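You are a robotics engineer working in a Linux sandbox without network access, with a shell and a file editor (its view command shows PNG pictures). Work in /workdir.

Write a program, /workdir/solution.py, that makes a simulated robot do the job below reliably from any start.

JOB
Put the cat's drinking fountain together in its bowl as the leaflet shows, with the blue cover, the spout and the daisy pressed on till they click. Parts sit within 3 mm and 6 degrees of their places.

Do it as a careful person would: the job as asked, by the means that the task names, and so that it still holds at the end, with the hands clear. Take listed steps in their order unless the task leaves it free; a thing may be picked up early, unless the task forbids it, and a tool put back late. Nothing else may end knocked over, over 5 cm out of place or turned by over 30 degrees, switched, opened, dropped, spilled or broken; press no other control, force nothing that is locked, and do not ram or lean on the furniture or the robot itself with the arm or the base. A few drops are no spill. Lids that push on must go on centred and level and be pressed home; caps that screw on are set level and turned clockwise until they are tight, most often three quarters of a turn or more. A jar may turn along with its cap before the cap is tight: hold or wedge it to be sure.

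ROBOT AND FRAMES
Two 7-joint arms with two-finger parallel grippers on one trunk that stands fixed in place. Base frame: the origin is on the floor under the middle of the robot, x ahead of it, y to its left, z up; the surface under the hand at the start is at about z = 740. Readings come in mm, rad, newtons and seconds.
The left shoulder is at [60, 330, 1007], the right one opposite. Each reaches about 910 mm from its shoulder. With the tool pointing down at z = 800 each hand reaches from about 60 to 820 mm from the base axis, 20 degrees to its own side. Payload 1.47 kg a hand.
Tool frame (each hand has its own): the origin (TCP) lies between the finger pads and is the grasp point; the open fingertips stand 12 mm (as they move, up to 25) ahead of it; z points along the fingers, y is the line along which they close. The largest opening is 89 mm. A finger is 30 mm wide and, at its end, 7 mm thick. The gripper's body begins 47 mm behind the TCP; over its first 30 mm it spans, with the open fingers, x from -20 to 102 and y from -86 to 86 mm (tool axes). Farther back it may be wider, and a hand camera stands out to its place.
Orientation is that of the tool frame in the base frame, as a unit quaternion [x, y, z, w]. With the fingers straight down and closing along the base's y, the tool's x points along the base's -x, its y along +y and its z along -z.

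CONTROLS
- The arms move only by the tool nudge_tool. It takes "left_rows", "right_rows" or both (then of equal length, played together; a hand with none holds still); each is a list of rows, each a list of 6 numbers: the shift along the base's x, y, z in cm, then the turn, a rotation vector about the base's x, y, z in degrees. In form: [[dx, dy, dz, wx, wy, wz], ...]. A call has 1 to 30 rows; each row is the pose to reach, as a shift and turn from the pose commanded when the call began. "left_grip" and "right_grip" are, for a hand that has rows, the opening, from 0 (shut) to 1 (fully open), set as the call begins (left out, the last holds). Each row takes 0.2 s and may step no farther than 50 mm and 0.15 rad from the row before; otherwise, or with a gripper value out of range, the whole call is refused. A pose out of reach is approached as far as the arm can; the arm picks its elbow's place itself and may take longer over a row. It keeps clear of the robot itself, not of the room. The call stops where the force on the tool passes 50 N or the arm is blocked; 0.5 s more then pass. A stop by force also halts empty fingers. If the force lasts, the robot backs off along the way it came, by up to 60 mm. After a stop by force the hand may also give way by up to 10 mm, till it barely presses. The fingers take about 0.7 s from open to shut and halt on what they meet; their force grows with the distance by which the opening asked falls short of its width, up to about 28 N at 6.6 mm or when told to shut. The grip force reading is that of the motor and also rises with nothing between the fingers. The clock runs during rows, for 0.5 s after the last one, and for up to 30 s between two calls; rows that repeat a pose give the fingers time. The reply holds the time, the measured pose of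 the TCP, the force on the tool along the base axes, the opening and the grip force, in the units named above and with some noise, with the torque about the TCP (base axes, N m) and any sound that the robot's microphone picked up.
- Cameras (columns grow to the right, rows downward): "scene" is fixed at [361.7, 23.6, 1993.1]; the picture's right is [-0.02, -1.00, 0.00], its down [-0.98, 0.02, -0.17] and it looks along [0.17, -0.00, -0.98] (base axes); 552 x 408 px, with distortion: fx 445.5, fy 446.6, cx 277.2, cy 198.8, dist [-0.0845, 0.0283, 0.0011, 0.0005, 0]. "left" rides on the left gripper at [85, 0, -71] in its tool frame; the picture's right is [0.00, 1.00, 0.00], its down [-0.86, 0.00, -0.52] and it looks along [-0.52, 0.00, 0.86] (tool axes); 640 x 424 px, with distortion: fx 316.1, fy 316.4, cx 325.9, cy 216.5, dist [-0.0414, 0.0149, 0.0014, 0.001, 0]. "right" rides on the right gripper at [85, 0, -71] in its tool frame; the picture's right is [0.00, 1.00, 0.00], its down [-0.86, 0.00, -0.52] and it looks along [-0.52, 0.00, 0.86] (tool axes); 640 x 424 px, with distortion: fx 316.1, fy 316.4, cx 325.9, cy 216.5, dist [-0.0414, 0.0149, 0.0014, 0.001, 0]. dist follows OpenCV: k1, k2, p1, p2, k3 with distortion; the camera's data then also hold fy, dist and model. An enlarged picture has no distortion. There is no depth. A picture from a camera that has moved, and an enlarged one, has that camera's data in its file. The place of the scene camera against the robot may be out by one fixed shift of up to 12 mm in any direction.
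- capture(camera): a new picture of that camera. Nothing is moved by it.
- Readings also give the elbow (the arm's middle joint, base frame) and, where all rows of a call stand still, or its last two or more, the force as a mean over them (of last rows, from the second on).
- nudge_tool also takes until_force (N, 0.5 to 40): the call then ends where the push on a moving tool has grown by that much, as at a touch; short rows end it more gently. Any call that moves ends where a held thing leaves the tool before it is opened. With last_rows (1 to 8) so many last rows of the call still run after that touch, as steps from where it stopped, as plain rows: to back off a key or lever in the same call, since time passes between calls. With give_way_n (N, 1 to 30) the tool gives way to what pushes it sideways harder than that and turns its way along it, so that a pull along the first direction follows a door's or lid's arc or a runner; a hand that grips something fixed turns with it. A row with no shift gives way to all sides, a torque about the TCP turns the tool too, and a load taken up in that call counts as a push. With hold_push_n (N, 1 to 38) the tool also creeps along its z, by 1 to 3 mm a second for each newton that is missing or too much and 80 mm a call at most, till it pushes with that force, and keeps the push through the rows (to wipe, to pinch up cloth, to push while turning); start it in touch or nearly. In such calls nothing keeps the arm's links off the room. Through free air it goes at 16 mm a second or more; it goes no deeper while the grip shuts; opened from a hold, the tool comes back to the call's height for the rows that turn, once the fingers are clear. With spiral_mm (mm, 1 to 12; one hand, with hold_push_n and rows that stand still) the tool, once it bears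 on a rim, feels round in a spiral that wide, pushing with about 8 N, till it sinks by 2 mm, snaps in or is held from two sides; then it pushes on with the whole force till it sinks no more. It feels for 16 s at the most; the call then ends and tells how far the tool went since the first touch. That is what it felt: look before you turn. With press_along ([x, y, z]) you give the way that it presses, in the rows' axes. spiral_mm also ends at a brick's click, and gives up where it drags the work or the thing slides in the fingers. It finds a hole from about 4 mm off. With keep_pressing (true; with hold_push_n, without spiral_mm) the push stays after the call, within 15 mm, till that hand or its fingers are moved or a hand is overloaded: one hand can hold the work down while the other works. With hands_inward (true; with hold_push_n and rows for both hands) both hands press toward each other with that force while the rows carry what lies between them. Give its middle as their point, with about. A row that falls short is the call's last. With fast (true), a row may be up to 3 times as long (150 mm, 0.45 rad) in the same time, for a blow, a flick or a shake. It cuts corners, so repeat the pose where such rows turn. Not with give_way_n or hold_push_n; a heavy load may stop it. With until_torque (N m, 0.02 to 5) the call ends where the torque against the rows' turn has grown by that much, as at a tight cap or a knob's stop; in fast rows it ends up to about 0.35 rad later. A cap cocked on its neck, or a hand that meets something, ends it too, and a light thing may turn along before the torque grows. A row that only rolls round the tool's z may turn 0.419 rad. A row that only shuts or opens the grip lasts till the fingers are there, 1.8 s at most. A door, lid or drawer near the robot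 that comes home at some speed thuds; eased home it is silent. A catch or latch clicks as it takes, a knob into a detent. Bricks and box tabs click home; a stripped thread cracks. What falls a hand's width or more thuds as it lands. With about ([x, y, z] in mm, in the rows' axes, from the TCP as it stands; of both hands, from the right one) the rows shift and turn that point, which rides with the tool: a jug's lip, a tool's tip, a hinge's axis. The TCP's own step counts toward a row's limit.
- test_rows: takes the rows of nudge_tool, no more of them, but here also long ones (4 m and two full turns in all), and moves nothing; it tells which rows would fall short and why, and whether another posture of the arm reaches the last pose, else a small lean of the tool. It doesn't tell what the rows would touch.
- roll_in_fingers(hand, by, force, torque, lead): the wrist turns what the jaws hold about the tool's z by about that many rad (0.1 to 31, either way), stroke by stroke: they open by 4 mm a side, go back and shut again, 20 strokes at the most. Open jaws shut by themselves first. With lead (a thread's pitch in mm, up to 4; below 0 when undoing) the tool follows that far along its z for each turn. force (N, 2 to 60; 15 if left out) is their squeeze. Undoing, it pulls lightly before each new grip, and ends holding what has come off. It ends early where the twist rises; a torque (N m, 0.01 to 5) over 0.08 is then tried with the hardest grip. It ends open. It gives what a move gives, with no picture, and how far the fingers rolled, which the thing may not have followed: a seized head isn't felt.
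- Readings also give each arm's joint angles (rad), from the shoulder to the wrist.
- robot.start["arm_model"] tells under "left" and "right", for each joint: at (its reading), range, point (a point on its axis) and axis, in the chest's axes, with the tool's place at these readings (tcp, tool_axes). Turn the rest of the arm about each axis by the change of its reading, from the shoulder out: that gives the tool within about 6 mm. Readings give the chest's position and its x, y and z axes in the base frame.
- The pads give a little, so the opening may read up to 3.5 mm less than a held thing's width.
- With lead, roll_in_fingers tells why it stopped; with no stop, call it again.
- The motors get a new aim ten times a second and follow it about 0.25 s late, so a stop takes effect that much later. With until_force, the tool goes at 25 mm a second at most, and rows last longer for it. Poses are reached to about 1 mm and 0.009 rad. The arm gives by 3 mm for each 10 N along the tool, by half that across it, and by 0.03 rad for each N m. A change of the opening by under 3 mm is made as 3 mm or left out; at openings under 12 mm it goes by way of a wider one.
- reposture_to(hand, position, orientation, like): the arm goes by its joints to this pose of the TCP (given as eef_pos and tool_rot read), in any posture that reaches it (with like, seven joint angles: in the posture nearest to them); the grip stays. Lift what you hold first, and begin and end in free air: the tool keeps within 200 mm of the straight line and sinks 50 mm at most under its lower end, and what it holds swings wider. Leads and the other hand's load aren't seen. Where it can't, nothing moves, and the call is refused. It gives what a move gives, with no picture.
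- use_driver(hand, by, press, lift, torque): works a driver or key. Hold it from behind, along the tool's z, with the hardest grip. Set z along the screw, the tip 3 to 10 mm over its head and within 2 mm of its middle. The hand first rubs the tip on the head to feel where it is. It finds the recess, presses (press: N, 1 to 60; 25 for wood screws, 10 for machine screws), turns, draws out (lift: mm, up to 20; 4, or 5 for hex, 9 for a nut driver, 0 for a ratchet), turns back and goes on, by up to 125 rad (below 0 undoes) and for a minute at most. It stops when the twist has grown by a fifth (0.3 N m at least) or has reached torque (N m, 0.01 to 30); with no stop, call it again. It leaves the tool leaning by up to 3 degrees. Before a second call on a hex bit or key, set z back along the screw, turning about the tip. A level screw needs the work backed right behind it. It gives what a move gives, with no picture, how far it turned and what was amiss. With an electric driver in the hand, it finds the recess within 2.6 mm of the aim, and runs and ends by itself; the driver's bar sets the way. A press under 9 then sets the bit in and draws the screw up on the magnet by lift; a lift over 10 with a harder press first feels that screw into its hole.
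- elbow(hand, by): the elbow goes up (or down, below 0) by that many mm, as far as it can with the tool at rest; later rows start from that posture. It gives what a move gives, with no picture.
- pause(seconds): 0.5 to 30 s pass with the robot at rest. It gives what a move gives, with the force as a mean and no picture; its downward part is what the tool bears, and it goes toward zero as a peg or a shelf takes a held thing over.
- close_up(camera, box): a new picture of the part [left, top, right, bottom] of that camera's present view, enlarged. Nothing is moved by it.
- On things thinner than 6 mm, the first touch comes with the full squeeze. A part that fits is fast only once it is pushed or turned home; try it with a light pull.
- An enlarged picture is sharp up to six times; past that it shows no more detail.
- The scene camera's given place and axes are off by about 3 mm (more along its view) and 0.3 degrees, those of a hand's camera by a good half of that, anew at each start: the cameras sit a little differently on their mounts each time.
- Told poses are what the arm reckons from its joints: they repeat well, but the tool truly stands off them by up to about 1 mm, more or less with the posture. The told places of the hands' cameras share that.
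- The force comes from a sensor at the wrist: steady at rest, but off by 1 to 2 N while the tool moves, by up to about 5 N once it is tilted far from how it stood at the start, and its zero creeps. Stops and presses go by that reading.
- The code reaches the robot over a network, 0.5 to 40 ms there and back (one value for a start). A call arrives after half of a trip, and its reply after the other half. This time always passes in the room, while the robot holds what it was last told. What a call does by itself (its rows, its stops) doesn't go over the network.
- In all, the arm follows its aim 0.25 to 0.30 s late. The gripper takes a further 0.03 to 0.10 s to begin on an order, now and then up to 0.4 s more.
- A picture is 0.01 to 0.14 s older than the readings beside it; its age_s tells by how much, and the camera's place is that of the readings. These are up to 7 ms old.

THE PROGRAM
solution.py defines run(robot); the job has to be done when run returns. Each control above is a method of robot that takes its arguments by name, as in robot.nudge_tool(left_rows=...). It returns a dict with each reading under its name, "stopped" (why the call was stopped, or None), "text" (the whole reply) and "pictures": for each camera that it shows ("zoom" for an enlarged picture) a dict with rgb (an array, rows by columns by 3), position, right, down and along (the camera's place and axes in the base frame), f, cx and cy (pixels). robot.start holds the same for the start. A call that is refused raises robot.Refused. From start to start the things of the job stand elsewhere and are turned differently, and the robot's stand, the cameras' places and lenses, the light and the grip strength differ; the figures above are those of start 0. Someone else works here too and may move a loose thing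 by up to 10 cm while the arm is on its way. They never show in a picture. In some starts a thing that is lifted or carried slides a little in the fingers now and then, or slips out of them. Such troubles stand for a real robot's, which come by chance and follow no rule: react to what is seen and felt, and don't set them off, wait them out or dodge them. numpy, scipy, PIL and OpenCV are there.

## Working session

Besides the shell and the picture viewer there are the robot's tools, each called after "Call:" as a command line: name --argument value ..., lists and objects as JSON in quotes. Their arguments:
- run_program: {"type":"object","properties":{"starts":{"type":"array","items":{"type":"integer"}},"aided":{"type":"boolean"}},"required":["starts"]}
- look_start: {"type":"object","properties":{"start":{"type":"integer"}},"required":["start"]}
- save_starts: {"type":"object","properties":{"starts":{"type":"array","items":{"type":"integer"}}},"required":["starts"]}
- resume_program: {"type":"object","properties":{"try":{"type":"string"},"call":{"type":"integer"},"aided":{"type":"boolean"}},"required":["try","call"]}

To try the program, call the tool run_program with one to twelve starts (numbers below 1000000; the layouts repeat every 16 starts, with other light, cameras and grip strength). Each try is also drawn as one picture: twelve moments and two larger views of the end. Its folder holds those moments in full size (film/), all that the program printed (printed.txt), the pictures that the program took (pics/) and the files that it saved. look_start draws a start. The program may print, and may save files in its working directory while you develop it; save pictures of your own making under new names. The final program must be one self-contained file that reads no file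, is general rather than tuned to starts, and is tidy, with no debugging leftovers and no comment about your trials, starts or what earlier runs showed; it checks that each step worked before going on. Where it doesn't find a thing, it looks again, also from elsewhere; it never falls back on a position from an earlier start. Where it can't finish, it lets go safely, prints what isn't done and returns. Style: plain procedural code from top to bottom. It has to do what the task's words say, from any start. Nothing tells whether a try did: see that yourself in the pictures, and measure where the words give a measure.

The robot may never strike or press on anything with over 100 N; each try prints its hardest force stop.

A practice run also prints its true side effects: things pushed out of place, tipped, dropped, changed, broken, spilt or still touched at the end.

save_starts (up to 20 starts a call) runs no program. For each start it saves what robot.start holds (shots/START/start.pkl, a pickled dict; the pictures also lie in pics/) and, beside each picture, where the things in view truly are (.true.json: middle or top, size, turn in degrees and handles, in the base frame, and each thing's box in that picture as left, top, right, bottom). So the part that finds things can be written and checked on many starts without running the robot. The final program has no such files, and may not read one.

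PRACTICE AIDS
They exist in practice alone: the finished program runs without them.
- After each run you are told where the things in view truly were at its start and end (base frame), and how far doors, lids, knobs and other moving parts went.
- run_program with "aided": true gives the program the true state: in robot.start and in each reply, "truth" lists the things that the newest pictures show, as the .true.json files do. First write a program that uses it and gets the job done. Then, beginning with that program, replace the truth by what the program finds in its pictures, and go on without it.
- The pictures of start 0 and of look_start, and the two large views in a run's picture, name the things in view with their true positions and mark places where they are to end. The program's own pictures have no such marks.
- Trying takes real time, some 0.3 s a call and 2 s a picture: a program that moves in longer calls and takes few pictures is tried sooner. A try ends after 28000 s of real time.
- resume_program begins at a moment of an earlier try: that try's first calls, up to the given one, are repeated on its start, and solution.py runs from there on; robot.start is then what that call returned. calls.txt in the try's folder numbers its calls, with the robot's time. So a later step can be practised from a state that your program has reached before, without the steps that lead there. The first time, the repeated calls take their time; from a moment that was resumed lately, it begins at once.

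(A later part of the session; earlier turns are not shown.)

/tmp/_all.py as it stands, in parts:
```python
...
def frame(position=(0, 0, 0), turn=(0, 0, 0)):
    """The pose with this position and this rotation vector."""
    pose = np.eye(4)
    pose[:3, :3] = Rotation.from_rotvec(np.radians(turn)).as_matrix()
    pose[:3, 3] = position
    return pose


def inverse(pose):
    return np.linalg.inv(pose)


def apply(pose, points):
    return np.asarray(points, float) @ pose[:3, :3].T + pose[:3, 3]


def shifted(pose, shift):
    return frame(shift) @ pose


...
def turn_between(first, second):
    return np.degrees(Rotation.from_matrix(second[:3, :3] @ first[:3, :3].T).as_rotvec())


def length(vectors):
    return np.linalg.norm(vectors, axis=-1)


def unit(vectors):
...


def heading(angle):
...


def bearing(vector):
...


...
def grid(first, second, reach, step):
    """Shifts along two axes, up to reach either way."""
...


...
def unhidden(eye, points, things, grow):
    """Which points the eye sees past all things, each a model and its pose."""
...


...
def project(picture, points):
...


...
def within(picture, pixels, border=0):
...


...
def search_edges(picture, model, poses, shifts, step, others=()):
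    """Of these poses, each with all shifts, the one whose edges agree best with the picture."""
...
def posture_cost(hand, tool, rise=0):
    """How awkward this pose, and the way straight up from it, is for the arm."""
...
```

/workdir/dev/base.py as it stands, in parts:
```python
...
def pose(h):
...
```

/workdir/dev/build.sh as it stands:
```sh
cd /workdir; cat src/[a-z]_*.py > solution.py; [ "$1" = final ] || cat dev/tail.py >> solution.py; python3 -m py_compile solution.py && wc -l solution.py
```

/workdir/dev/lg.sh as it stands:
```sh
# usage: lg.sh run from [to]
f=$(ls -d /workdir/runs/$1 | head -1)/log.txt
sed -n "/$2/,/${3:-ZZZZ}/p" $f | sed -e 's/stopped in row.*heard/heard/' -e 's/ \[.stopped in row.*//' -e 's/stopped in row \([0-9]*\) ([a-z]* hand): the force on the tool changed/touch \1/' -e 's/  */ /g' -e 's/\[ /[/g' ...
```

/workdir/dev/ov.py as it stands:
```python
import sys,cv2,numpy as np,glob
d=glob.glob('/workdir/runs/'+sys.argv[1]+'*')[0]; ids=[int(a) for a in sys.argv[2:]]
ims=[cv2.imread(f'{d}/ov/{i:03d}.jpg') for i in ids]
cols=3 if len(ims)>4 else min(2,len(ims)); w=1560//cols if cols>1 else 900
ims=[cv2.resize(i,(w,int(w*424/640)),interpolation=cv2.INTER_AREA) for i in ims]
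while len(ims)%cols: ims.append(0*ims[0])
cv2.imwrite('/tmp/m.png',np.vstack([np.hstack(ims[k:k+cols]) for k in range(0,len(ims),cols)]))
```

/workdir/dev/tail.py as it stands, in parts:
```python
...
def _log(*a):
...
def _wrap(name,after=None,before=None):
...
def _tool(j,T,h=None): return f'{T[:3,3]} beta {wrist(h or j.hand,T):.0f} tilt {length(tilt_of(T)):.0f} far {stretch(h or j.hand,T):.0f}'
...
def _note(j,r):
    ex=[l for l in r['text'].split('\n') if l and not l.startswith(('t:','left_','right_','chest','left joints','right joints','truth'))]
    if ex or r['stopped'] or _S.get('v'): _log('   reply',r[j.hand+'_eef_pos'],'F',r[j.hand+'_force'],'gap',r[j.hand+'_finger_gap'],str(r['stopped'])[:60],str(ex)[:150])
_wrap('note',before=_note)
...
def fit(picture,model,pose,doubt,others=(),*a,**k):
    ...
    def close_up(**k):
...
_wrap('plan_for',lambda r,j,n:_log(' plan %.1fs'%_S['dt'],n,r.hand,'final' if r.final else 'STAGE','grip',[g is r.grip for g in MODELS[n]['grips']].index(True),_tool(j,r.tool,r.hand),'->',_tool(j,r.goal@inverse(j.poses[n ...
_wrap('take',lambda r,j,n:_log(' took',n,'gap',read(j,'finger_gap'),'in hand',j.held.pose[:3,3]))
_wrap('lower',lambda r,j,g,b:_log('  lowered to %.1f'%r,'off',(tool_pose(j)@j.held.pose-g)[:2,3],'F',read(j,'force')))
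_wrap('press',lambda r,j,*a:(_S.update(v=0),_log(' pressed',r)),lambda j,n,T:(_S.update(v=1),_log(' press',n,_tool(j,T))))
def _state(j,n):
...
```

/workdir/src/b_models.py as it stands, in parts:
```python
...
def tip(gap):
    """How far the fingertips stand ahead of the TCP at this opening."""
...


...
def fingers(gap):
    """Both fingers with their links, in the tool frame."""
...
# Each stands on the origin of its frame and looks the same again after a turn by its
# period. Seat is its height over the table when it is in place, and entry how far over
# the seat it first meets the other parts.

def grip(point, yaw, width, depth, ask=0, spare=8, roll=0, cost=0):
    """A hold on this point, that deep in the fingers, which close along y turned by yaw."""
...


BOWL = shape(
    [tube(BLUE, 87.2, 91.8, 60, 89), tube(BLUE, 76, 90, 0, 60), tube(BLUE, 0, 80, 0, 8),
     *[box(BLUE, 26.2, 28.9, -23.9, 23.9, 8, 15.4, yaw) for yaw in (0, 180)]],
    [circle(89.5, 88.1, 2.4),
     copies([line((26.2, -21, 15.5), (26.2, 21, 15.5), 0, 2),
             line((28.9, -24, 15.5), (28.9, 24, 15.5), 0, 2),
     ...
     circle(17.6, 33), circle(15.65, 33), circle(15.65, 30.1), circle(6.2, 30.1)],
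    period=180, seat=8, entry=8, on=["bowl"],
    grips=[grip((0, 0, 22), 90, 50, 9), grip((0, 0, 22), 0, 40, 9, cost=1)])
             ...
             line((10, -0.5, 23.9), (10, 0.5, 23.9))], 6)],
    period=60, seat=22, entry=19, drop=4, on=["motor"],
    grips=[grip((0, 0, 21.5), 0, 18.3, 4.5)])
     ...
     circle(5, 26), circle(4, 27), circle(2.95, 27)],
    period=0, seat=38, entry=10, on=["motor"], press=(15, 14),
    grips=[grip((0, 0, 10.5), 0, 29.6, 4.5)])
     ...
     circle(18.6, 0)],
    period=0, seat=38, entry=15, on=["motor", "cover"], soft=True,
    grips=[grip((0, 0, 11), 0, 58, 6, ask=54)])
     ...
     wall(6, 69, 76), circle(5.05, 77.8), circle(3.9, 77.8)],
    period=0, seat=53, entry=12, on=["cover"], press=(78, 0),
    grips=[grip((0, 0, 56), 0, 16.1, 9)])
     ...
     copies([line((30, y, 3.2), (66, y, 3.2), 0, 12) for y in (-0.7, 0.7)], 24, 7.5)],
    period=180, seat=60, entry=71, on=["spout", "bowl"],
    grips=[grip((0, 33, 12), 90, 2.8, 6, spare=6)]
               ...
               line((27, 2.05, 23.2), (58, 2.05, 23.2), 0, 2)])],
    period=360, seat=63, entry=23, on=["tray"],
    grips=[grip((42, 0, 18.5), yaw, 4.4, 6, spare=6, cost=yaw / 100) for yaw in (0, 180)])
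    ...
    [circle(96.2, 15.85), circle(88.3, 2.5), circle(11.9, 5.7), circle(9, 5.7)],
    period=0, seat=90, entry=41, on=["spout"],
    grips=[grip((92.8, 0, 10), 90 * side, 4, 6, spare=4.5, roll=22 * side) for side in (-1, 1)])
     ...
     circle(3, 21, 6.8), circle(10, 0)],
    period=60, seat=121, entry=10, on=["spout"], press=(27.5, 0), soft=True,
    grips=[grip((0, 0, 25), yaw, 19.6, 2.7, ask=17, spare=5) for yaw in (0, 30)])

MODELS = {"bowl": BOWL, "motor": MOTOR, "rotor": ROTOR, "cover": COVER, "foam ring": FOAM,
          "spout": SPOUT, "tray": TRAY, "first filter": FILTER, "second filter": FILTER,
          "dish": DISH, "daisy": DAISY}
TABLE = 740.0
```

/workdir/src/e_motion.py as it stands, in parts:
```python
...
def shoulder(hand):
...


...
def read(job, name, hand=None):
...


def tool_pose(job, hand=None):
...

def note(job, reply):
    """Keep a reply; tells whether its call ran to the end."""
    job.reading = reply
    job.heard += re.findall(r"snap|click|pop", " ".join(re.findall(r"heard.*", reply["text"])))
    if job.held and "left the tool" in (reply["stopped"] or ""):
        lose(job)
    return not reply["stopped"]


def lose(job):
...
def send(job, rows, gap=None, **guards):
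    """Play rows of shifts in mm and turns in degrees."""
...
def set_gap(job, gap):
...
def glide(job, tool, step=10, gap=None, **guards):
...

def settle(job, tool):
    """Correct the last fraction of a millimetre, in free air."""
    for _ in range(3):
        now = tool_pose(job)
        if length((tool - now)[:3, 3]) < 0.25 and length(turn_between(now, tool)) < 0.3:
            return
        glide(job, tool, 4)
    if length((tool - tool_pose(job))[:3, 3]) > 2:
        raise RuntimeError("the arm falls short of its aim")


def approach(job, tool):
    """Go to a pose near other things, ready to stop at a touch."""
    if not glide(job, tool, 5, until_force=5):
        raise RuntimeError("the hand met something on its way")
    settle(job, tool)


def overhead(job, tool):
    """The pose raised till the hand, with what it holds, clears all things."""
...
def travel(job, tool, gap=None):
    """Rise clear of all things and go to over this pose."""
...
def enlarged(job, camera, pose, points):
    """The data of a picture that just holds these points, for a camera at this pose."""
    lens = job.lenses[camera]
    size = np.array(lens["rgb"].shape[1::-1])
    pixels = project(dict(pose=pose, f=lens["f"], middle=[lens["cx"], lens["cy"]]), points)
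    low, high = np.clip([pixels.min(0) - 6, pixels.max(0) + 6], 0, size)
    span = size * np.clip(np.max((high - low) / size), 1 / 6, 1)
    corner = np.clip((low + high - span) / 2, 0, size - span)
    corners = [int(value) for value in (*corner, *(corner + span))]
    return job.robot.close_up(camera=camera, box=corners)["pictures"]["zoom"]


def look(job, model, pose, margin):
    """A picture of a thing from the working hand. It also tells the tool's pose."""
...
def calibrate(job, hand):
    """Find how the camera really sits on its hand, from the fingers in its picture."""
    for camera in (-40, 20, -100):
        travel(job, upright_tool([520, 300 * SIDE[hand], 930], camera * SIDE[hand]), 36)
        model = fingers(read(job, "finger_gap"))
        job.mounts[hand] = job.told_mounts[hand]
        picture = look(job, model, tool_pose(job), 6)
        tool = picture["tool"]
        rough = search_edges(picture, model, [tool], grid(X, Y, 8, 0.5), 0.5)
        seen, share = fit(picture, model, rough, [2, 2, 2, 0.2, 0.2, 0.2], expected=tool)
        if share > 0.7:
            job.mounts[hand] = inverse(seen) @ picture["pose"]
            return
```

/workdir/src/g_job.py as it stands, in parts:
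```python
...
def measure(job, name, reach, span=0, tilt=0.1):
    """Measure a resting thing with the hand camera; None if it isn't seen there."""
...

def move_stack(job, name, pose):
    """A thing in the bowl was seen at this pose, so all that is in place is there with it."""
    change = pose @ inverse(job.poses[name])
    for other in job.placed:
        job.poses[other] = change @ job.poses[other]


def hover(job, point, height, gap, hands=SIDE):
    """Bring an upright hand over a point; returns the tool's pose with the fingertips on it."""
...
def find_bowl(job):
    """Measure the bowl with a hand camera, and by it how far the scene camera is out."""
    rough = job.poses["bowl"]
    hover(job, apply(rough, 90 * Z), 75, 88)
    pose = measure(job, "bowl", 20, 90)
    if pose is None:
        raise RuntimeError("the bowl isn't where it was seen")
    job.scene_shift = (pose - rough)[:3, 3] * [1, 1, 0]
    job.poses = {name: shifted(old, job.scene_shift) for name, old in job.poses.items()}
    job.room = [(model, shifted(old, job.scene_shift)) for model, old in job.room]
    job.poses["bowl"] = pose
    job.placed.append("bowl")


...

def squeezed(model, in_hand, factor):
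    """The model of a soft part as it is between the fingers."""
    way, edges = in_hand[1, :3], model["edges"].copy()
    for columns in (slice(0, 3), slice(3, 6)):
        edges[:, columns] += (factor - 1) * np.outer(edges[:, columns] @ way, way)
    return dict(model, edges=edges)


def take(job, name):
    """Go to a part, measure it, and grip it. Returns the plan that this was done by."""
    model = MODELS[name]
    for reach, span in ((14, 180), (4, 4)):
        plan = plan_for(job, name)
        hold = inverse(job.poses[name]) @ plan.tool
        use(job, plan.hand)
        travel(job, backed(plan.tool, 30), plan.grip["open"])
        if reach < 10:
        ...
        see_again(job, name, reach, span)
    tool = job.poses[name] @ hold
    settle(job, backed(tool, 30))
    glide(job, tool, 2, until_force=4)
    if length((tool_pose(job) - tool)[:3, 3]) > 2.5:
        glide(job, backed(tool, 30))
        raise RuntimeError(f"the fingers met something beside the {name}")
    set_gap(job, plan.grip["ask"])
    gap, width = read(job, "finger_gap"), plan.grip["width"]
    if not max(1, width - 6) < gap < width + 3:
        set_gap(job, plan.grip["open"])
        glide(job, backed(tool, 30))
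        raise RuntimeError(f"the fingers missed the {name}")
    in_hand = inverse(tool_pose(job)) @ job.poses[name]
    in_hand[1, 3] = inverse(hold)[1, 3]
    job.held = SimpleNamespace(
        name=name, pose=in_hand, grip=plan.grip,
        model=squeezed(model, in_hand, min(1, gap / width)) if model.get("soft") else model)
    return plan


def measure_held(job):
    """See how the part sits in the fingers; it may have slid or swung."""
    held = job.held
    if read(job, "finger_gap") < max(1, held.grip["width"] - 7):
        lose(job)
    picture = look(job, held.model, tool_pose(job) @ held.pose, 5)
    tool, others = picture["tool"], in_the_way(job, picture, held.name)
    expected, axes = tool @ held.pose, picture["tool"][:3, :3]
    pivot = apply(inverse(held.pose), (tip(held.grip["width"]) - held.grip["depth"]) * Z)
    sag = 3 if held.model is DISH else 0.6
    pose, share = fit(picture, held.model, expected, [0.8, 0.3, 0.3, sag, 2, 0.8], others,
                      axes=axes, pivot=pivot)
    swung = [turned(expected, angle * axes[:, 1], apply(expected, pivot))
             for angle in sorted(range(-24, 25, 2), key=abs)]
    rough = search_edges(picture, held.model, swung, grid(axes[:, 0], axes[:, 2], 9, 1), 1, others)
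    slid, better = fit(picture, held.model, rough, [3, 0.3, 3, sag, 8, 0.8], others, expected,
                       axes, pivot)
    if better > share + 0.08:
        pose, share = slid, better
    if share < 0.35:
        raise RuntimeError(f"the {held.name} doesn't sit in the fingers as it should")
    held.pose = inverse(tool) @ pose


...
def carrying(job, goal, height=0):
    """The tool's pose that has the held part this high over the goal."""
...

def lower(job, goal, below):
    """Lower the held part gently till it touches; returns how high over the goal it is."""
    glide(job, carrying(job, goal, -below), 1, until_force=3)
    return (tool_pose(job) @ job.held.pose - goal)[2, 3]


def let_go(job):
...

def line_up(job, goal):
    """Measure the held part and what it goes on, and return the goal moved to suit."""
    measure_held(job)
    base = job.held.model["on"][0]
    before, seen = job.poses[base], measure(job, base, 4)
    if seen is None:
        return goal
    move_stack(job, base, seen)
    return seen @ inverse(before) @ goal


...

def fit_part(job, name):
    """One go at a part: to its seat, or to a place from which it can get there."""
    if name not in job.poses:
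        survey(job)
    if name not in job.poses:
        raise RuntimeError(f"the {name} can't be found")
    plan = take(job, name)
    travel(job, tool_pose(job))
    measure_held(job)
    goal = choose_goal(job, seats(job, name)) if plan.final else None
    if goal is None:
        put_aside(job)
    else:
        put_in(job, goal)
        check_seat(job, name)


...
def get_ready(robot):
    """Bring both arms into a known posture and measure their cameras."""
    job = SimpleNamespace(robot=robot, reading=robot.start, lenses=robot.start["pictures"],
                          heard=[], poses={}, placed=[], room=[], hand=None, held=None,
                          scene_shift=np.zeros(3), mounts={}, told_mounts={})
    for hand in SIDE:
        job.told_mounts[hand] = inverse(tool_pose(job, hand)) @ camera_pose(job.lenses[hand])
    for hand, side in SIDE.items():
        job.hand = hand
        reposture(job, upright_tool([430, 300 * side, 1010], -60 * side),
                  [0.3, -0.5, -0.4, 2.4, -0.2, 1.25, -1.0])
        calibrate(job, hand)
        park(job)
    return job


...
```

```bash
cd /workdir; python3 - <<'E'
def sub(path,pairs):
    s=open(path).read()
    for a,b in pairs:
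        assert a in s,(path,a[:60]); s=s.replace(a,b)
    open(path,'w').write(s)
sub('src/b_models.py',[
("grips=[grip((0, 0, 25), yaw, 19.6, 2.7, ask=17, spare=5) for yaw in (0, 30)])",
 "grips=[grip((0, 0, 20.5), yaw, 55, 5, ask=47, cost=0.5 * (yaw == 0)) for yaw in (0, 30)])"),
("seat=8, entry=8,","seat=8, entry=8, slack=3,"),
("seat=22, entry=19, drop=4,","seat=22, entry=19, slack=6, drop=4,"),
("seat=38, entry=10, on=[\"motor\"], press=(15, 14)","seat=38, entry=10, slack=2.4, on=[\"motor\"], press=(15, 14)"),
("seat=38, entry=15,","seat=38, entry=15, slack=1.5,"),
("ask=54)","ask=53)"),
("seat=53, entry=12,","seat=53, entry=12, slack=4,"),
("seat=60, entry=71,","seat=60, entry=71, slack=2.5,"),
("seat=63, entry=23,","seat=63, entry=23, slack=4,"),
("seat=90, entry=41,","seat=90, entry=41, slack=4,"),
("seat=121, entry=10,","seat=121, entry=10, slack=4,"),
("""# period. Seat is its height over the table when it is in place, and entry how far over
# the seat it first meets the other parts.""","""# period. Seat is its height over the table when it is in place, entry how far over the
# seat it first meets the other parts, and slack how far over the seat it may be let go."""),
])
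sub('src/e_motion.py',[
('''def note(job, reply):
    """Keep a reply; tells whether its call ran to the end."""
    job.reading = reply
    job.heard += re.findall(r"snap|click|pop", " ".join(re.findall(r"heard.*", reply["text"])))
''','''def listen(job, reply):
    """Count the parts that click home, less those that pop off again."""
    sounds = " ".join(re.findall(r"heard.*", reply["text"]))
    job.clicks += len(re.findall(r"snap|click", sounds)) - sounds.count("pop")
    return reply


def note(job, reply):
    """Keep a reply; tells whether its call ran to the end."""
    job.reading = listen(job, reply)
'''),
('''    return job.robot.close_up(camera=camera, box=corners)["pictures"]["zoom"]''','''    return listen(job, job.robot.close_up(camera=camera, box=corners))["pictures"]["zoom"]'''),
('''def settle(job, tool):
    """Correct the last fraction of a millimetre, in free air."""
    for _ in range(3):
        now = tool_pose(job)
        if length((tool - now)[:3, 3]) < 0.25 and length(turn_between(now, tool)) < 0.3:
''','''def settle(job, tool, within=0.5):
    """Correct the last fraction of a millimetre, in free air."""
    for _ in range(3):
        now = tool_pose(job)
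        if length((tool - now)[:2, 3]) < within and length(turn_between(now, tool)) < within:
'''),
('''        raise RuntimeError("the hand met something on its way")
    settle(job, tool)
''','''        raise RuntimeError("the hand met something on its way")
    settle(job, tool, 1.5)
'''),
])
sub('src/g_job.py',[
("heard=[],","clicks=0,"),
('''def move_stack(job, name, pose):
    """A thing in the bowl was seen at this pose, so all that is in place is there with it."""
    change = pose @ inverse(job.poses[name])
    for other in job.placed:
        job.poses[other] = change @ job.poses[other]
''','''def levelled(pose, height):
    return frame([*pose[:2, 3], height], bearing(pose[:, 0]) * Z)


def measure_stack(job, name, reach, span=0):
    """Measure a thing that is in place, and move all that is in place with it.

    Returns that move, or None if the thing isn't seen.
    """
    before, seen = job.poses[name], measure(job, name, reach, span)
    if seen is None:
        return None
    change = levelled(seen, before[2, 3]) @ inverse(before)
    for other in job.placed:
        job.poses[other] = change @ job.poses[other]
    return change
'''),
('''    job.poses["bowl"] = pose
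''','''    job.poses["bowl"] = levelled(pose, TABLE)
'''),
('''def squeezed(model, in_hand, factor):
    """The model of a soft part as it is between the fingers."""
    way, edges = in_hand[1, :3], model["edges"].copy()
''','''def squeezed(model, in_hand, factor):
    """The model of a soft part that is narrowed by this factor between the fingers."""
    way, edges = in_hand[1, :3], model["edges"].copy()
'''),
('''    gap, width = read(job, "finger_gap"), plan.grip["width"]
    if not max(1, width - 6) < gap < width + 3:
''','''    if not holding(job, plan.grip):
'''),
('''    job.held = SimpleNamespace(
        name=name, pose=in_hand, grip=plan.grip,
        model=squeezed(model, in_hand, min(1, gap / width)) if model.get("soft") else model)
''','''    job.held = SimpleNamespace(name=name, model=model, pose=in_hand, grip=plan.grip)
'''),
('''def take(job, name):''','''def holding(job, one):
    """Whether the opening is that of this grip."""
    least = one["ask"] - 1 if one["ask"] else max(1, one["width"] - 6)
    return least < read(job, "finger_gap") < one["width"] + 3


def take(job, name):'''),
('''    held = job.held
    if read(job, "finger_gap") < max(1, held.grip["width"] - 7):
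        lose(job)
    picture = look(job, held.model, tool_pose(job) @ held.pose, 5)
''','''    held, model = job.held, job.held.model
    if read(job, "finger_gap") < 1:
        lose(job)
    if model.get("soft"):
        model = squeezed(model, held.pose, min(1, read(job, "finger_gap") / (held.grip["width"] - 1.6)))
    picture = look(job, model, tool_pose(job) @ held.pose, 5)
'''),
("fit(picture, held.model, expected,","fit(picture, model, expected,"),
("search_edges(picture, held.model, swung","search_edges(picture, model, swung"),
("fit(picture, held.model, rough,","fit(picture, model, rough,"),
('''    glide(job, carrying(job, goal, -below), 1, until_force=3)
    return (tool_pose(job) @ job.held.pose - goal)[2, 3]
''','''    glide(job, carrying(job, goal, -below), 1, until_force=3)
    return height_over(job, goal)
'''),
('''def lower(job, goal, below):''','''def height_over(job, goal):
    middle = job.held.model["middle"]
    return (apply(tool_pose(job) @ job.held.pose, middle) - apply(goal, middle))[2]


def lower(job, goal, below):'''),
])
s=open('src/g_job.py').read()
a=s.index('def line_up('); b=s.index('def fit_part(')
s=s[:a]+'''def peek(job, goal):
    """Carry the part to where it leaves the bowl in sight, and measure that with this hand."""
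    held, bowl = job.held, job.poses["bowl"]
    points = apply(bowl, BOWL["edges"][:, :3])
    rim, lens = points[points[:, 2] > TABLE + 80][::6], job.lenses[job.hand]
    over, options = overhead(job, carrying(job, goal, held.model["entry"] + 30)), []
    for shift in grid(X, Y, 140, 35):
        tool = shifted(over, shift + 0.25 * length(shift) * Z)
        camera = dict(lens, pose=tool @ job.mounts[job.hand], middle=[lens["cx"], lens["cy"]])
        seen = within(camera, project(camera, rim)) & unhidden(
            camera["pose"][:3, 3], rim, [(held.model, tool @ held.pose), (fingers(40), tool)], 3)
        if np.isfinite(posture_cost(job.hand, tool)):
            options.append((length(shift) / 100 + 10 * max(0, 0.55 - seen.mean()), tool))
    travel(job, min(options, key=lambda option: option[0], default=(0, over))[1])
    change = measure_stack(job, "bowl", 6)
    if change is None:
        job.placed_unsure = True
        raise RuntimeError("the bowl is no longer where it was")
    return change @ goal


def line_up(job, goal):
    """Measure the held part and what it goes on, and return the goal moved to suit."""
    measure_held(job)
    change = measure_stack(job, job.held.model["on"][0], 1.5)
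    return goal if change is None else change @ goal


def ease_in(job, goal):
    """Lower the held part onto its seat, feeling round where it catches. Tells if it is down."""
    model, aim, height = job.held.model, goal, height_over(job, goal)
    for angle in range(0, 1000, 137):
        settle(job, carrying(job, aim, height), 0.3)
        free, start, height = read(job, "force"), height, lower(job, aim, 2)
        if height > model["slack"] and model["radius"] < 50:
            send(job, np.zeros((2, 6)), hold_push_n=8, spiral_mm=3, press_along=[0, 0, -1])
            height = height_over(job, goal)
        if height < model["slack"]:
            return True
        side = (read(job, "force") - free) * [1, 1, 0]
        if length(side) > 0.8 and model["radius"] > 50:
            aim = shifted(aim, 0.7 * unit(side))
        elif start - height < 4:
            aim = shifted(goal, 1.5 * heading(angle))
        height += 3
        glide(job, shifted(tool_pose(job), 3 * Z))
        measure_held(job)
    return False


def put_in(job, goal):
    """Carry the held part to its seat, ease it in and let go."""
    name, entry = job.held.name, job.held.model["entry"]
    goal = peek(job, goal)
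    travel(job, carrying(job, goal, entry + 30))
    goal = line_up(job, goal)
    for height in [entry + 7] + [entry - 7] * (entry > 30):
        settle(job, carrying(job, goal, height_over(job, goal)))
        approach(job, carrying(job, goal, height))
        goal = line_up(job, goal)
    if not ease_in(job, goal):
        raise RuntimeError(f"the {name} doesn't go into its place")
    let_go(job)
    job.poses[name] = goal


def press(job, tool, clicks):
    """Press with the fingertips till so many parts have clicked, or the force is at its limit.

    The arm gives way outward as it pushes, so each step also draws it in and undoes
    the drift and the side force of the last one.
    """
    approach(job, shifted(tool, 6 * Z))
    settle(job, shifted(tool, 6 * Z))
    free = read(job, "force")
    glide(job, shifted(tool, -3 * Z), 0.7, until_force=2)
    inward, sent = unit((shoulder(job.hand) - tool[:3, 3]) * [1, 1, 0]), np.zeros(6)
    for _ in range(30):
        now, force = tool_pose(job), read(job, "force") - free
        if job.clicks >= clicks or force[2] > 42:
            break
        down = 2.5 if force[2] < 36 else 1.5
        aside = ((tool - now)[:3, 3] + 0.25 * force) * [1, 1, 0]
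        row = np.r_[np.clip(aside, -2, 2) + down * (0.45 * inward - Z), turn_between(now, tool) / 2]
        sent += row
        if not send(job, [row / 2, row, row, row]):
            break
    send(job, [(np.r_[3 * Z, 0, 0, 0] - sent) * k / 8 for k in range(1, 9)])
    glide(job, shifted(tool_pose(job), 25 * Z))


def check_seat(job, name):
    """Look whether the part sits in its place, and click it home if it is one that clicks."""
    model, goal = MODELS[name], job.poses[name]
    level, gap = model.get("press", (model["height"], 70))
    top = apply(goal, model["middle"] * [1, 1, 0] + level * Z)
    tool = hover(job, top, 100 if model["radius"] > 50 else 55, max(gap, 50))
    change = measure_stack(job, model["on"][-1], 4)
    goal = job.poses[name] = goal if change is None else change @ goal
    seen = measure(job, name, 5, 6, tilt=2)
    if seen is None:
        del job.poses[name]
        raise RuntimeError(f"the {name} isn't in its place")
    job.poses[name] = seen
    off = apply(seen, model["middle"]) - apply(goal, model["middle"])
    if length(off[:2]) > 2.6 or abs(off[2]) > 3 or length(turn_between(goal, seen)) > 5:
        raise RuntimeError(f"the {name} sits askew")
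    job.poses[name] = levelled(seen, goal[2, 3])
    job.placed.append(name)
    clicks = sum("press" in MODELS[other] for other in job.placed)
    for _ in range(3):
        if "press" in model and job.clicks < clicks:
            set_gap(job, gap)
            tool[:3, 3] = apply(job.poses[name], (level + tip(gap)) * Z)
            press(job, tool, clicks)


'''+s[b:]
open('src/g_job.py','w').write(s)
sub('dev/tail.py',[("_log(' pressed',r)),lambda j,n,T:(_S.update(v=1),_log(' press',n,_tool(j,T))))","_log(' pressed',j.clicks)),lambda j,T,c:(_S.update(v=1),_log(' press',_tool(j,T))))"),("j.heard","j.clicks"),
("""    ex=[l for l in r['text'].split('\\n') if l and not l.startswith((""","""    ex=[l for l in r['text'].split('\\n') if l and not l.startswith(('stopped in row',"""),
("str(r['stopped'])[:60],str(ex)[:150])","str(r['stopped']).replace('the force on the tool changed by as much as was asked','touch')[31:75],str(ex)[:250])"),
("_wrap('take',","_wrap('ease_in',lambda r,j,g:_log('  eased',r,'%.1f'%height_over(j,g)))\n_wrap('take',"),
])
E
sh dev/build.sh
```

```text
1498 solution.py
```

Call:
run_program --starts '[0,1,2,4,7,10]' --aided true

```text
start 0: the program crashed; ended at 543 s after 266 calls; force stops 0; side effects: cf tray is still touched; picture: runs/021_start0/film.png
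truly, at the start (base frame, mm): cordless pump motor middle [555.0, 206.0, 756.0], turned 174.0 degrees; pump rotor middle [425.0, -96.0, 753.0], turned -178.0 degrees; foam ring middle [462.0, 99.0, 749.0], turned -107.0 degrees; filter tray middle [768.0, 250.0, 753.0], turned 12.0 degrees; carbon filter middle [575.0, 386.0, 752.0], turned 163.0 degrees; carbon filter middle [486.0, -357.0, 752.0], turned -124.0 degrees; drinking dish middle [839.0, -380.0, 748.0], turned 30.0 degrees; rotor cover middle [490.0, -96.0, 753.0], turned 33.0 degrees; riser spout middle [569.0, -146.0, 779.0], turned -101.0 degrees; plastic daisy middle [836.0, -29.0, 754.0], turned 122.0 degrees; fountain bowl middle [630.0, 0.0, 785.0], turned -90.0 degrees
truly, at the end (base frame, mm): cordless pump motor middle [629.0, 1.0, 764.0], turned -90.0 degrees; pump rotor middle [629.0, 0.0, 775.0], turned -148.0 degrees; foam ring middle [629.0, 0.0, 787.0], turned -105.0 degrees; filter tray middle [390.0, -90.0, 762.0], turned 45.0 degrees; carbon filter middle [575.0, 386.0, 752.0], turned 163.0 degrees; carbon filter middle [486.0, -357.0, 752.0], turned -124.0 degrees; drinking dish middle [839.0, -380.0, 748.0], turned 30.0 degrees; rotor cover middle [629.0, 1.0, 792.0], turned 19.0 degrees; riser spout middle [629.0, 1.0, 832.0], turned -85.0 degrees; plastic daisy middle [836.0, -29.0, 754.0], turned 122.0 degrees; fountain bowl middle [630.0, 0.0, 785.0], turned -90.0 degrees
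Trying again: the bowl is no longer where it was.
Trying again: the bowl is no longer where it was.
Trying again: the bowl is no longer where it was.
Trying again: the bowl is no longer where it was.
Traceback (most recent call last):
  File "solution.py", line 1401, in run
    fit_part(job, name)
    ~~~~~~~~^^^^^^^^^^^
  File "solution.py", line 1429, in g
    t=_time.time(); r=f(*a,**k); _S['dt']=_time.time()-t
                      ~^^^^^^^^
  File "solution.py", line 1363, in fit_part
    put_in(job, goal)
    ~~~~~~^^^^^^^^^^^
  File "solution.py", line 1286, in put_in
    goal = peek(job, goal)
  File "solution.py", line 1250, in peek
    raise RuntimeError("the bowl is no longer where it was")
RuntimeError: the bowl is no longer where it was

During handling of the above exception, another exception occurred:

Traceback (most recent call last):
  File "solution.py", line 1492, in run
    try: _run(_Count(robot))
         ~~~~^^^^^^^^^^^^^^^
  File "solution.py", line 1405, in run
    put_aside(job)
    ~~~~~~~~~^^^^^
  File "solution.py", line 1372, in put_aside
    set_down(job, goal)
    ~~~~~~~~^^^^^^^^^^^
  File "solution.py", line 1227, in set_down
    approach(job, carrying(job, goal, 12))
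    ~~~~~~~~^^^^^^^^^^^^^^^^^^^^^^^^^^^^^^
  File "solution.py", line 769, in approach
    raise RuntimeError("the hand met something on its way")
RuntimeError: the hand met something on its way

start 1: the program ran to its end; ended at 598 s after 299 calls; force stops 0; side effects: none; picture: runs/021_start1/film.png
truly, at the start (base frame, mm): cordless pump motor middle [435.0, -12.0, 756.0], turned -124.0 degrees; pump rotor middle [570.0, 207.0, 753.0], turned -173.0 degrees; foam ring middle [465.0, -128.0, 749.0], turned 32.0 degrees; filter tray middle [732.0, 308.0, 753.0], turned -95.0 degrees; carbon filter middle [368.0, 253.0, 752.0], turned -97.0 degrees; carbon filter middle [506.0, -360.0, 752.0], turned 146.0 degrees; drinking dish middle [752.0, -349.0, 748.0], turned 91.0 degrees; rotor cover middle [814.0, -72.0, 753.0], turned -102.0 degrees; riser spout middle [751.0, -51.0, 779.0], turned -56.0 degrees; plastic daisy middle [707.0, 162.0, 754.0], turned -147.0 degrees; fountain bowl middle [630.0, 0.0, 785.0], turned -90.0 degrees
truly, at the end (base frame, mm): cordless pump motor middle [629.0, 0.0, 764.0], turned -90.0 degrees; pump rotor middle [629.0, 0.0, 775.0], turned 150.0 degrees; foam ring middle [629.0, 0.0, 787.0], turned 15.0 degrees; filter tray middle [390.0, -60.0, 753.0], turned -135.0 degrees; carbon filter middle [368.0, 253.0, 752.0], turned -97.0 degrees; carbon filter middle [506.0, -360.0, 752.0], turned 146.0 degrees; drinking dish middle [752.0, -349.0, 748.0], turned 91.0 degrees; rotor cover middle [629.0, 0.0, 792.0], turned -72.0 degrees; riser spout middle [629.0, 0.0, 832.0], turned -8.0 degrees; plastic daisy middle [707.0, 162.0, 754.0], turned -147.0 degrees
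Trying again: the bowl is no longer where it was.
Trying again: the bowl is no longer where it was.
Trying again: the bowl is no longer where it was.
Trying again: the bowl is no longer where it was.
Trying again: the bowl is no longer where it was.
Not done: tray, first filter, second filter, dish, daisy

start 2: the program ran to its end; ended at 645 s after 288 calls; force stops 0; side effects: none; picture: runs/021_start2/film.png
truly, at the start (base frame, mm): cordless pump motor middle [478.0, -19.0, 756.0], turned -91.0 degrees; pump rotor middle [800.0, 94.0, 753.0], turned -105.0 degrees; foam ring middle [486.0, -134.0, 749.0], turned 83.0 degrees; filter tray middle [795.0, 249.0, 753.0], turned -12.0 degrees; carbon filter middle [534.0, 219.0, 752.0], turned -46.0 degrees; carbon filter middle [398.0, -314.0, 752.0], turned -95.0 degrees; drinking dish middle [701.0, -494.0, 748.0], turned -106.0 degrees; rotor cover middle [769.0, 14.0, 753.0], turned -177.0 degrees; riser spout middle [540.0, -222.0, 779.0], turned -115.0 degrees; plastic daisy middle [619.0, -284.0, 754.0], turned 73.0 degrees; fountain bowl middle [630.0, -50.0, 785.0], turned -90.0 degrees
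truly, at the end (base frame, mm): cordless pump motor middle [631.0, -50.0, 764.0], turned -90.0 degrees; pump rotor middle [632.0, -50.0, 775.0], turned -92.0 degrees; foam ring middle [631.0, -51.0, 787.0], turned 99.0 degrees; filter tray middle [390.0, 1.0, 753.0], turned -135.0 degrees; carbon filter middle [534.0, 219.0, 752.0], turned -46.0 degrees; carbon filter middle [398.0, -314.0, 752.0], turned -95.0 degrees; drinking dish middle [701.0, -494.0, 748.0], turned -106.0 degrees; rotor cover middle [631.0, -50.0, 792.0], turned -177.0 degrees; riser spout middle [631.0, -50.0, 832.0], turned -99.0 degrees; plastic daisy middle [619.0, -284.0, 754.0], turned 73.0 degrees
Trying again: the tray is no longer where it was.
Trying again: the bowl is no longer where it was.
Trying again: the bowl is no longer where it was.
Trying again: the bowl is no longer where it was.
Not done: tray, first filter, second filter, dish, daisy

start 4: the program ran to its end; ended at 640 s after 311 calls; force stops 0; side effects: none; picture: runs/021_start4/film.png
truly, at the start (base frame, mm): cordless pump motor middle [734.0, 254.0, 756.0], turned 92.0 degrees; pump rotor middle [409.0, 125.0, 753.0], turned -124.0 degrees; foam ring middle [374.0, -136.0, 749.0], turned 86.0 degrees; filter tray middle [735.0, 455.0, 753.0], turned -118.0 degrees; carbon filter middle [520.0, 307.0, 752.0], turned 153.0 degrees; carbon filter middle [473.0, -307.0, 752.0], turned 60.0 degrees; drinking dish middle [769.0, -248.0, 748.0], turned 64.0 degrees; rotor cover middle [470.0, 121.0, 753.0], turned -130.0 degrees; riser spout middle [568.0, -74.0, 779.0], turned -117.0 degrees; plastic daisy middle [435.0, -28.0, 754.0], turned -57.0 degrees; fountain bowl middle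 [630.0, 100.0, 785.0], turned -90.0 degrees
truly, at the end (base frame, mm): cordless pump motor middle [627.0, 100.0, 764.0], turned 90.0 degrees; pump rotor middle [627.0, 101.0, 775.0], turned -147.0 degrees; foam ring middle [627.0, 100.0, 787.0], turned 134.0 degrees; filter tray middle [389.0, 121.0, 753.0], turned -135.0 degrees; carbon filter middle [520.0, 307.0, 752.0], turned 153.0 degrees; carbon filter middle [473.0, -307.0, 752.0], turned 60.0 degrees; drinking dish middle [769.0, -248.0, 748.0], turned 64.0 degrees; rotor cover middle [627.0, 100.0, 792.0], turned -114.0 degrees; riser spout middle [627.0, 100.0, 832.0], turned -100.0 degrees; plastic daisy middle [435.0, -28.0, 754.0], turned -57.0 degrees
Trying again: the tray slipped out of the fingers.
Trying again: the bowl is no longer where it was.
Trying again: the bowl is no longer where it was.
Trying again: the bowl is no longer where it was.
Trying again: the bowl is no longer where it was.
Not done: tray, first filter, second filter, dish, daisy

start 7: the program ran to its end; ended at 612 s after 295 calls; force stops 0; side effects: none; picture: runs/021_start7/film.png
truly, at the start (base frame, mm): cordless pump motor middle [439.0, -53.0, 756.0], turned 65.0 degrees; pump rotor middle [474.0, 113.0, 753.0], turned -163.0 degrees; foam ring middle [648.0, -221.0, 749.0], turned -171.0 degrees; filter tray middle [741.0, 196.0, 753.0], turned 0.0 degrees; carbon filter middle [512.0, 343.0, 752.0], turned -177.0 degrees; carbon filter middle [449.0, -173.0, 752.0], turned 69.0 degrees; drinking dish middle [751.0, -398.0, 748.0], turned -102.0 degrees; rotor cover middle [597.0, 248.0, 753.0], turned 172.0 degrees; riser spout middle [754.0, -62.0, 779.0], turned -67.0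 degrees; plastic daisy middle [816.0, -75.0, 754.0], turned -10.0 degrees; fountain bowl middle [630.0, 0.0, 785.0], turned -90.0 degrees
truly, at the end (base frame, mm): cordless pump motor middle [630.0, 0.0, 764.0], turned 90.0 degrees; pump rotor middle [631.0, -1.0, 775.0], turned -149.0 degrees; foam ring middle [630.0, -1.0, 787.0], turned 174.0 degrees; filter tray middle [390.0, 90.0, 753.0], turned 45.0 degrees; carbon filter middle [512.0, 343.0, 752.0], turned -177.0 degrees; carbon filter middle [449.0, -173.0, 752.0], turned 69.0 degrees; drinking dish middle [751.0, -398.0, 748.0], turned -102.0 degrees; rotor cover middle [630.0, 0.0, 792.0], turned 159.0 degrees; riser spout middle [630.0, 0.0, 832.0], turned -21.0 degrees; plastic daisy middle [816.0, -75.0, 754.0], turned -10.0 degrees
Trying again: the bowl is no longer where it was.
Trying again: the bowl is no longer where it was.
Trying again: the bowl is no longer where it was.
Trying again: the bowl is no longer where it was.
Trying again: the bowl is no longer where it was.
Not done: tray, first filter, second filter, dish, daisy

start 10: the program ran to its end; ended at 665 s after 315 calls; force stops 0; side effects: none; picture: runs/021_start10/film.png
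truly, at the start (base frame, mm): cordless pump motor middle [364.0, 338.0, 756.0], turned 150.0 degrees; pump rotor middle [460.0, 135.0, 753.0], turned -130.0 degrees; foam ring middle [477.0, 46.0, 749.0], turned 62.0 degrees; filter tray middle [732.0, 398.0, 753.0], turned 36.0 degrees; carbon filter middle [512.0, 387.0, 752.0], turned 30.0 degrees; carbon filter middle [443.0, -281.0, 752.0], turned -170.0 degrees; drinking dish middle [695.0, -283.0, 748.0], turned -167.0 degrees; rotor cover middle [842.0, 82.0, 753.0], turned -58.0 degrees; riser spout middle [767.0, 3.0, 779.0], turned -96.0 degrees; plastic daisy middle [578.0, -86.0, 754.0], turned -166.0 degrees; fountain bowl middle [630.0, 100.0, 785.0], turned -90.0 degrees
truly, at the end (base frame, mm): cordless pump motor middle [627.0, 103.0, 764.0], turned 92.0 degrees; pump rotor middle [626.0, 103.0, 775.0], turned -123.0 degrees; foam ring middle [626.0, 103.0, 787.0], turned -177.0 degrees; filter tray middle [390.0, 30.0, 753.0], turned 45.0 degrees; carbon filter middle [512.0, 387.0, 752.0], turned 30.0 degrees; carbon filter middle [443.0, -281.0, 752.0], turned -170.0 degrees; drinking dish middle [695.0, -283.0, 748.0], turned -167.0 degrees; rotor cover middle [627.0, 103.0, 792.0], turned -61.0 degrees; riser spout middle [627.0, 103.0, 832.0], turned -93.0 degrees; plastic daisy middle [578.0, -86.0, 754.0], turned -166.0 degrees
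Trying again: the bowl is no longer where it was.
Trying again: the bowl is no longer where it was.
Trying again: the bowl is no longer where it was.
Trying again: the bowl is no longer where it was.
Trying again: the bowl is no longer where it was.
Not done: tray, first filter, second filter, dish, daisy
```

```bash
cd /workdir; sh dev/lg.sh 021_start1 "PART tray" "PRINT" | tail -5; for s in 0 1 2 4 7 10; do echo "== $s"; grep -E "lowered|eased|sank|spiral|felt|PRINT|pressed" runs/021_start$s/log.txt | sed -e 's/  */ /g' | awk '/lowered/{printf "L%s ",$4;next} /eased/{printf "=%s | ",$4;next} /pressed/{printf "P%s | ",$3;next} /PRINT/{exit} {printf "S "}'; echo; done; grep -h -m2 -E "spiral|felt" runs/021_start*/log.txt | cut -c1-330 | head -5; sh dev/lg.sh 021_start4 "PART tray" "PRINT" | tail -4; sh dev/lg.sh 021_start0 "PART tray" | grep -B3 Traceback | head -5
n=$(sh dev/lg.sh 021_start1 "PART tray" "PRINT" | grep "measure bowl" | sed 's/.*#\([0-9]*\).*/\1/'); python3 dev/ov.py 021_start1 $n 11
```

```text
 556 measure tray #90 q 0.96 n 682 [389.7 -59.9 740.5] yaw 45.0 lean 0.1 moved [-0.1 0.4 0.7] | true d [-0.3 0.2] z 740.0 yaw -135.0 tilt 0
 563 took tray gap 2.7 in hand [32.4 0 30.7]
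 568 held #91 q 0.95 n 495 #92 q 0.95 n 495 moved [1.2 -0 0.4] [0.1 0.2 0.2] gap 2.7 | true d [0.7 -0.7] z 889.0 yaw -135.0 tilt 0
 572 measure bowl #93 q 0.00 n 0 None moved 
 572 PRINT Trying again: the bowl is no longer where it was.
== 0
L-0.3 =-0.3 | L14.4 =1.2 | L1.8 =1.8 | P1 | L1.2 =1.2 | L2.0 =2.0 | P2 | 
== 1
L1.9 =1.9 | L1.6 =1.6 | L2.3 =2.3 | P1 | L0.7 =0.7 | L2.3 =2.3 | P2 | 
== 2
L-0.5 =-0.5 | L1.2 =1.2 | L1.8 =1.8 | P1 | L0.9 =0.9 | L10.1 =1.4 | P2 | 
== 4
L7.8 =0.6 | L1.4 L1.8 =1.8 | L1.7 =1.7 | P1 | L1.6 =-3.7 | L12.5 S =1.6 | P2 | 
== 7
L5.9 S =-0.7 | L16.0 S =2.2 | L2.0 =2.0 | P1 | L-0.8 =-0.8 | L11.2 =1.5 | P2 | 
== 10
L5.7 =0.3 | L16.0 S =2.1 | L3.1 S L3.3 =1.4 | P1 | L-0.1 =-0.1 | L10.1 S =1.6 | P2 | 
 606 took tray gap 2.8 in hand [33.3 -0 30.8]
 612 held #94 q 0.96 n 489 #95 q 0.96 n 489 moved [1.3 -0.1 -0.3] [-0.1 0.1 0 ] gap 2.8 | true d [0.5 -0.6] z 889.0 yaw -135.0 tilt 0
 616 measure bowl #96 q 0.00 n 0 None moved 
 616 PRINT Trying again: the bowl is no longer where it was.
 532 measure bowl #88 q 0.00 n 0 None moved 
 532 PRINT Trying again: the bowl is no longer where it was.
 536 reply [367.9, -68.4, 784.9] F [0.2, 0.1, 0.5] gap 2.8 touch; the commanded pose now lies on the ro []
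 543 Traceback (most recent call last):
--
```

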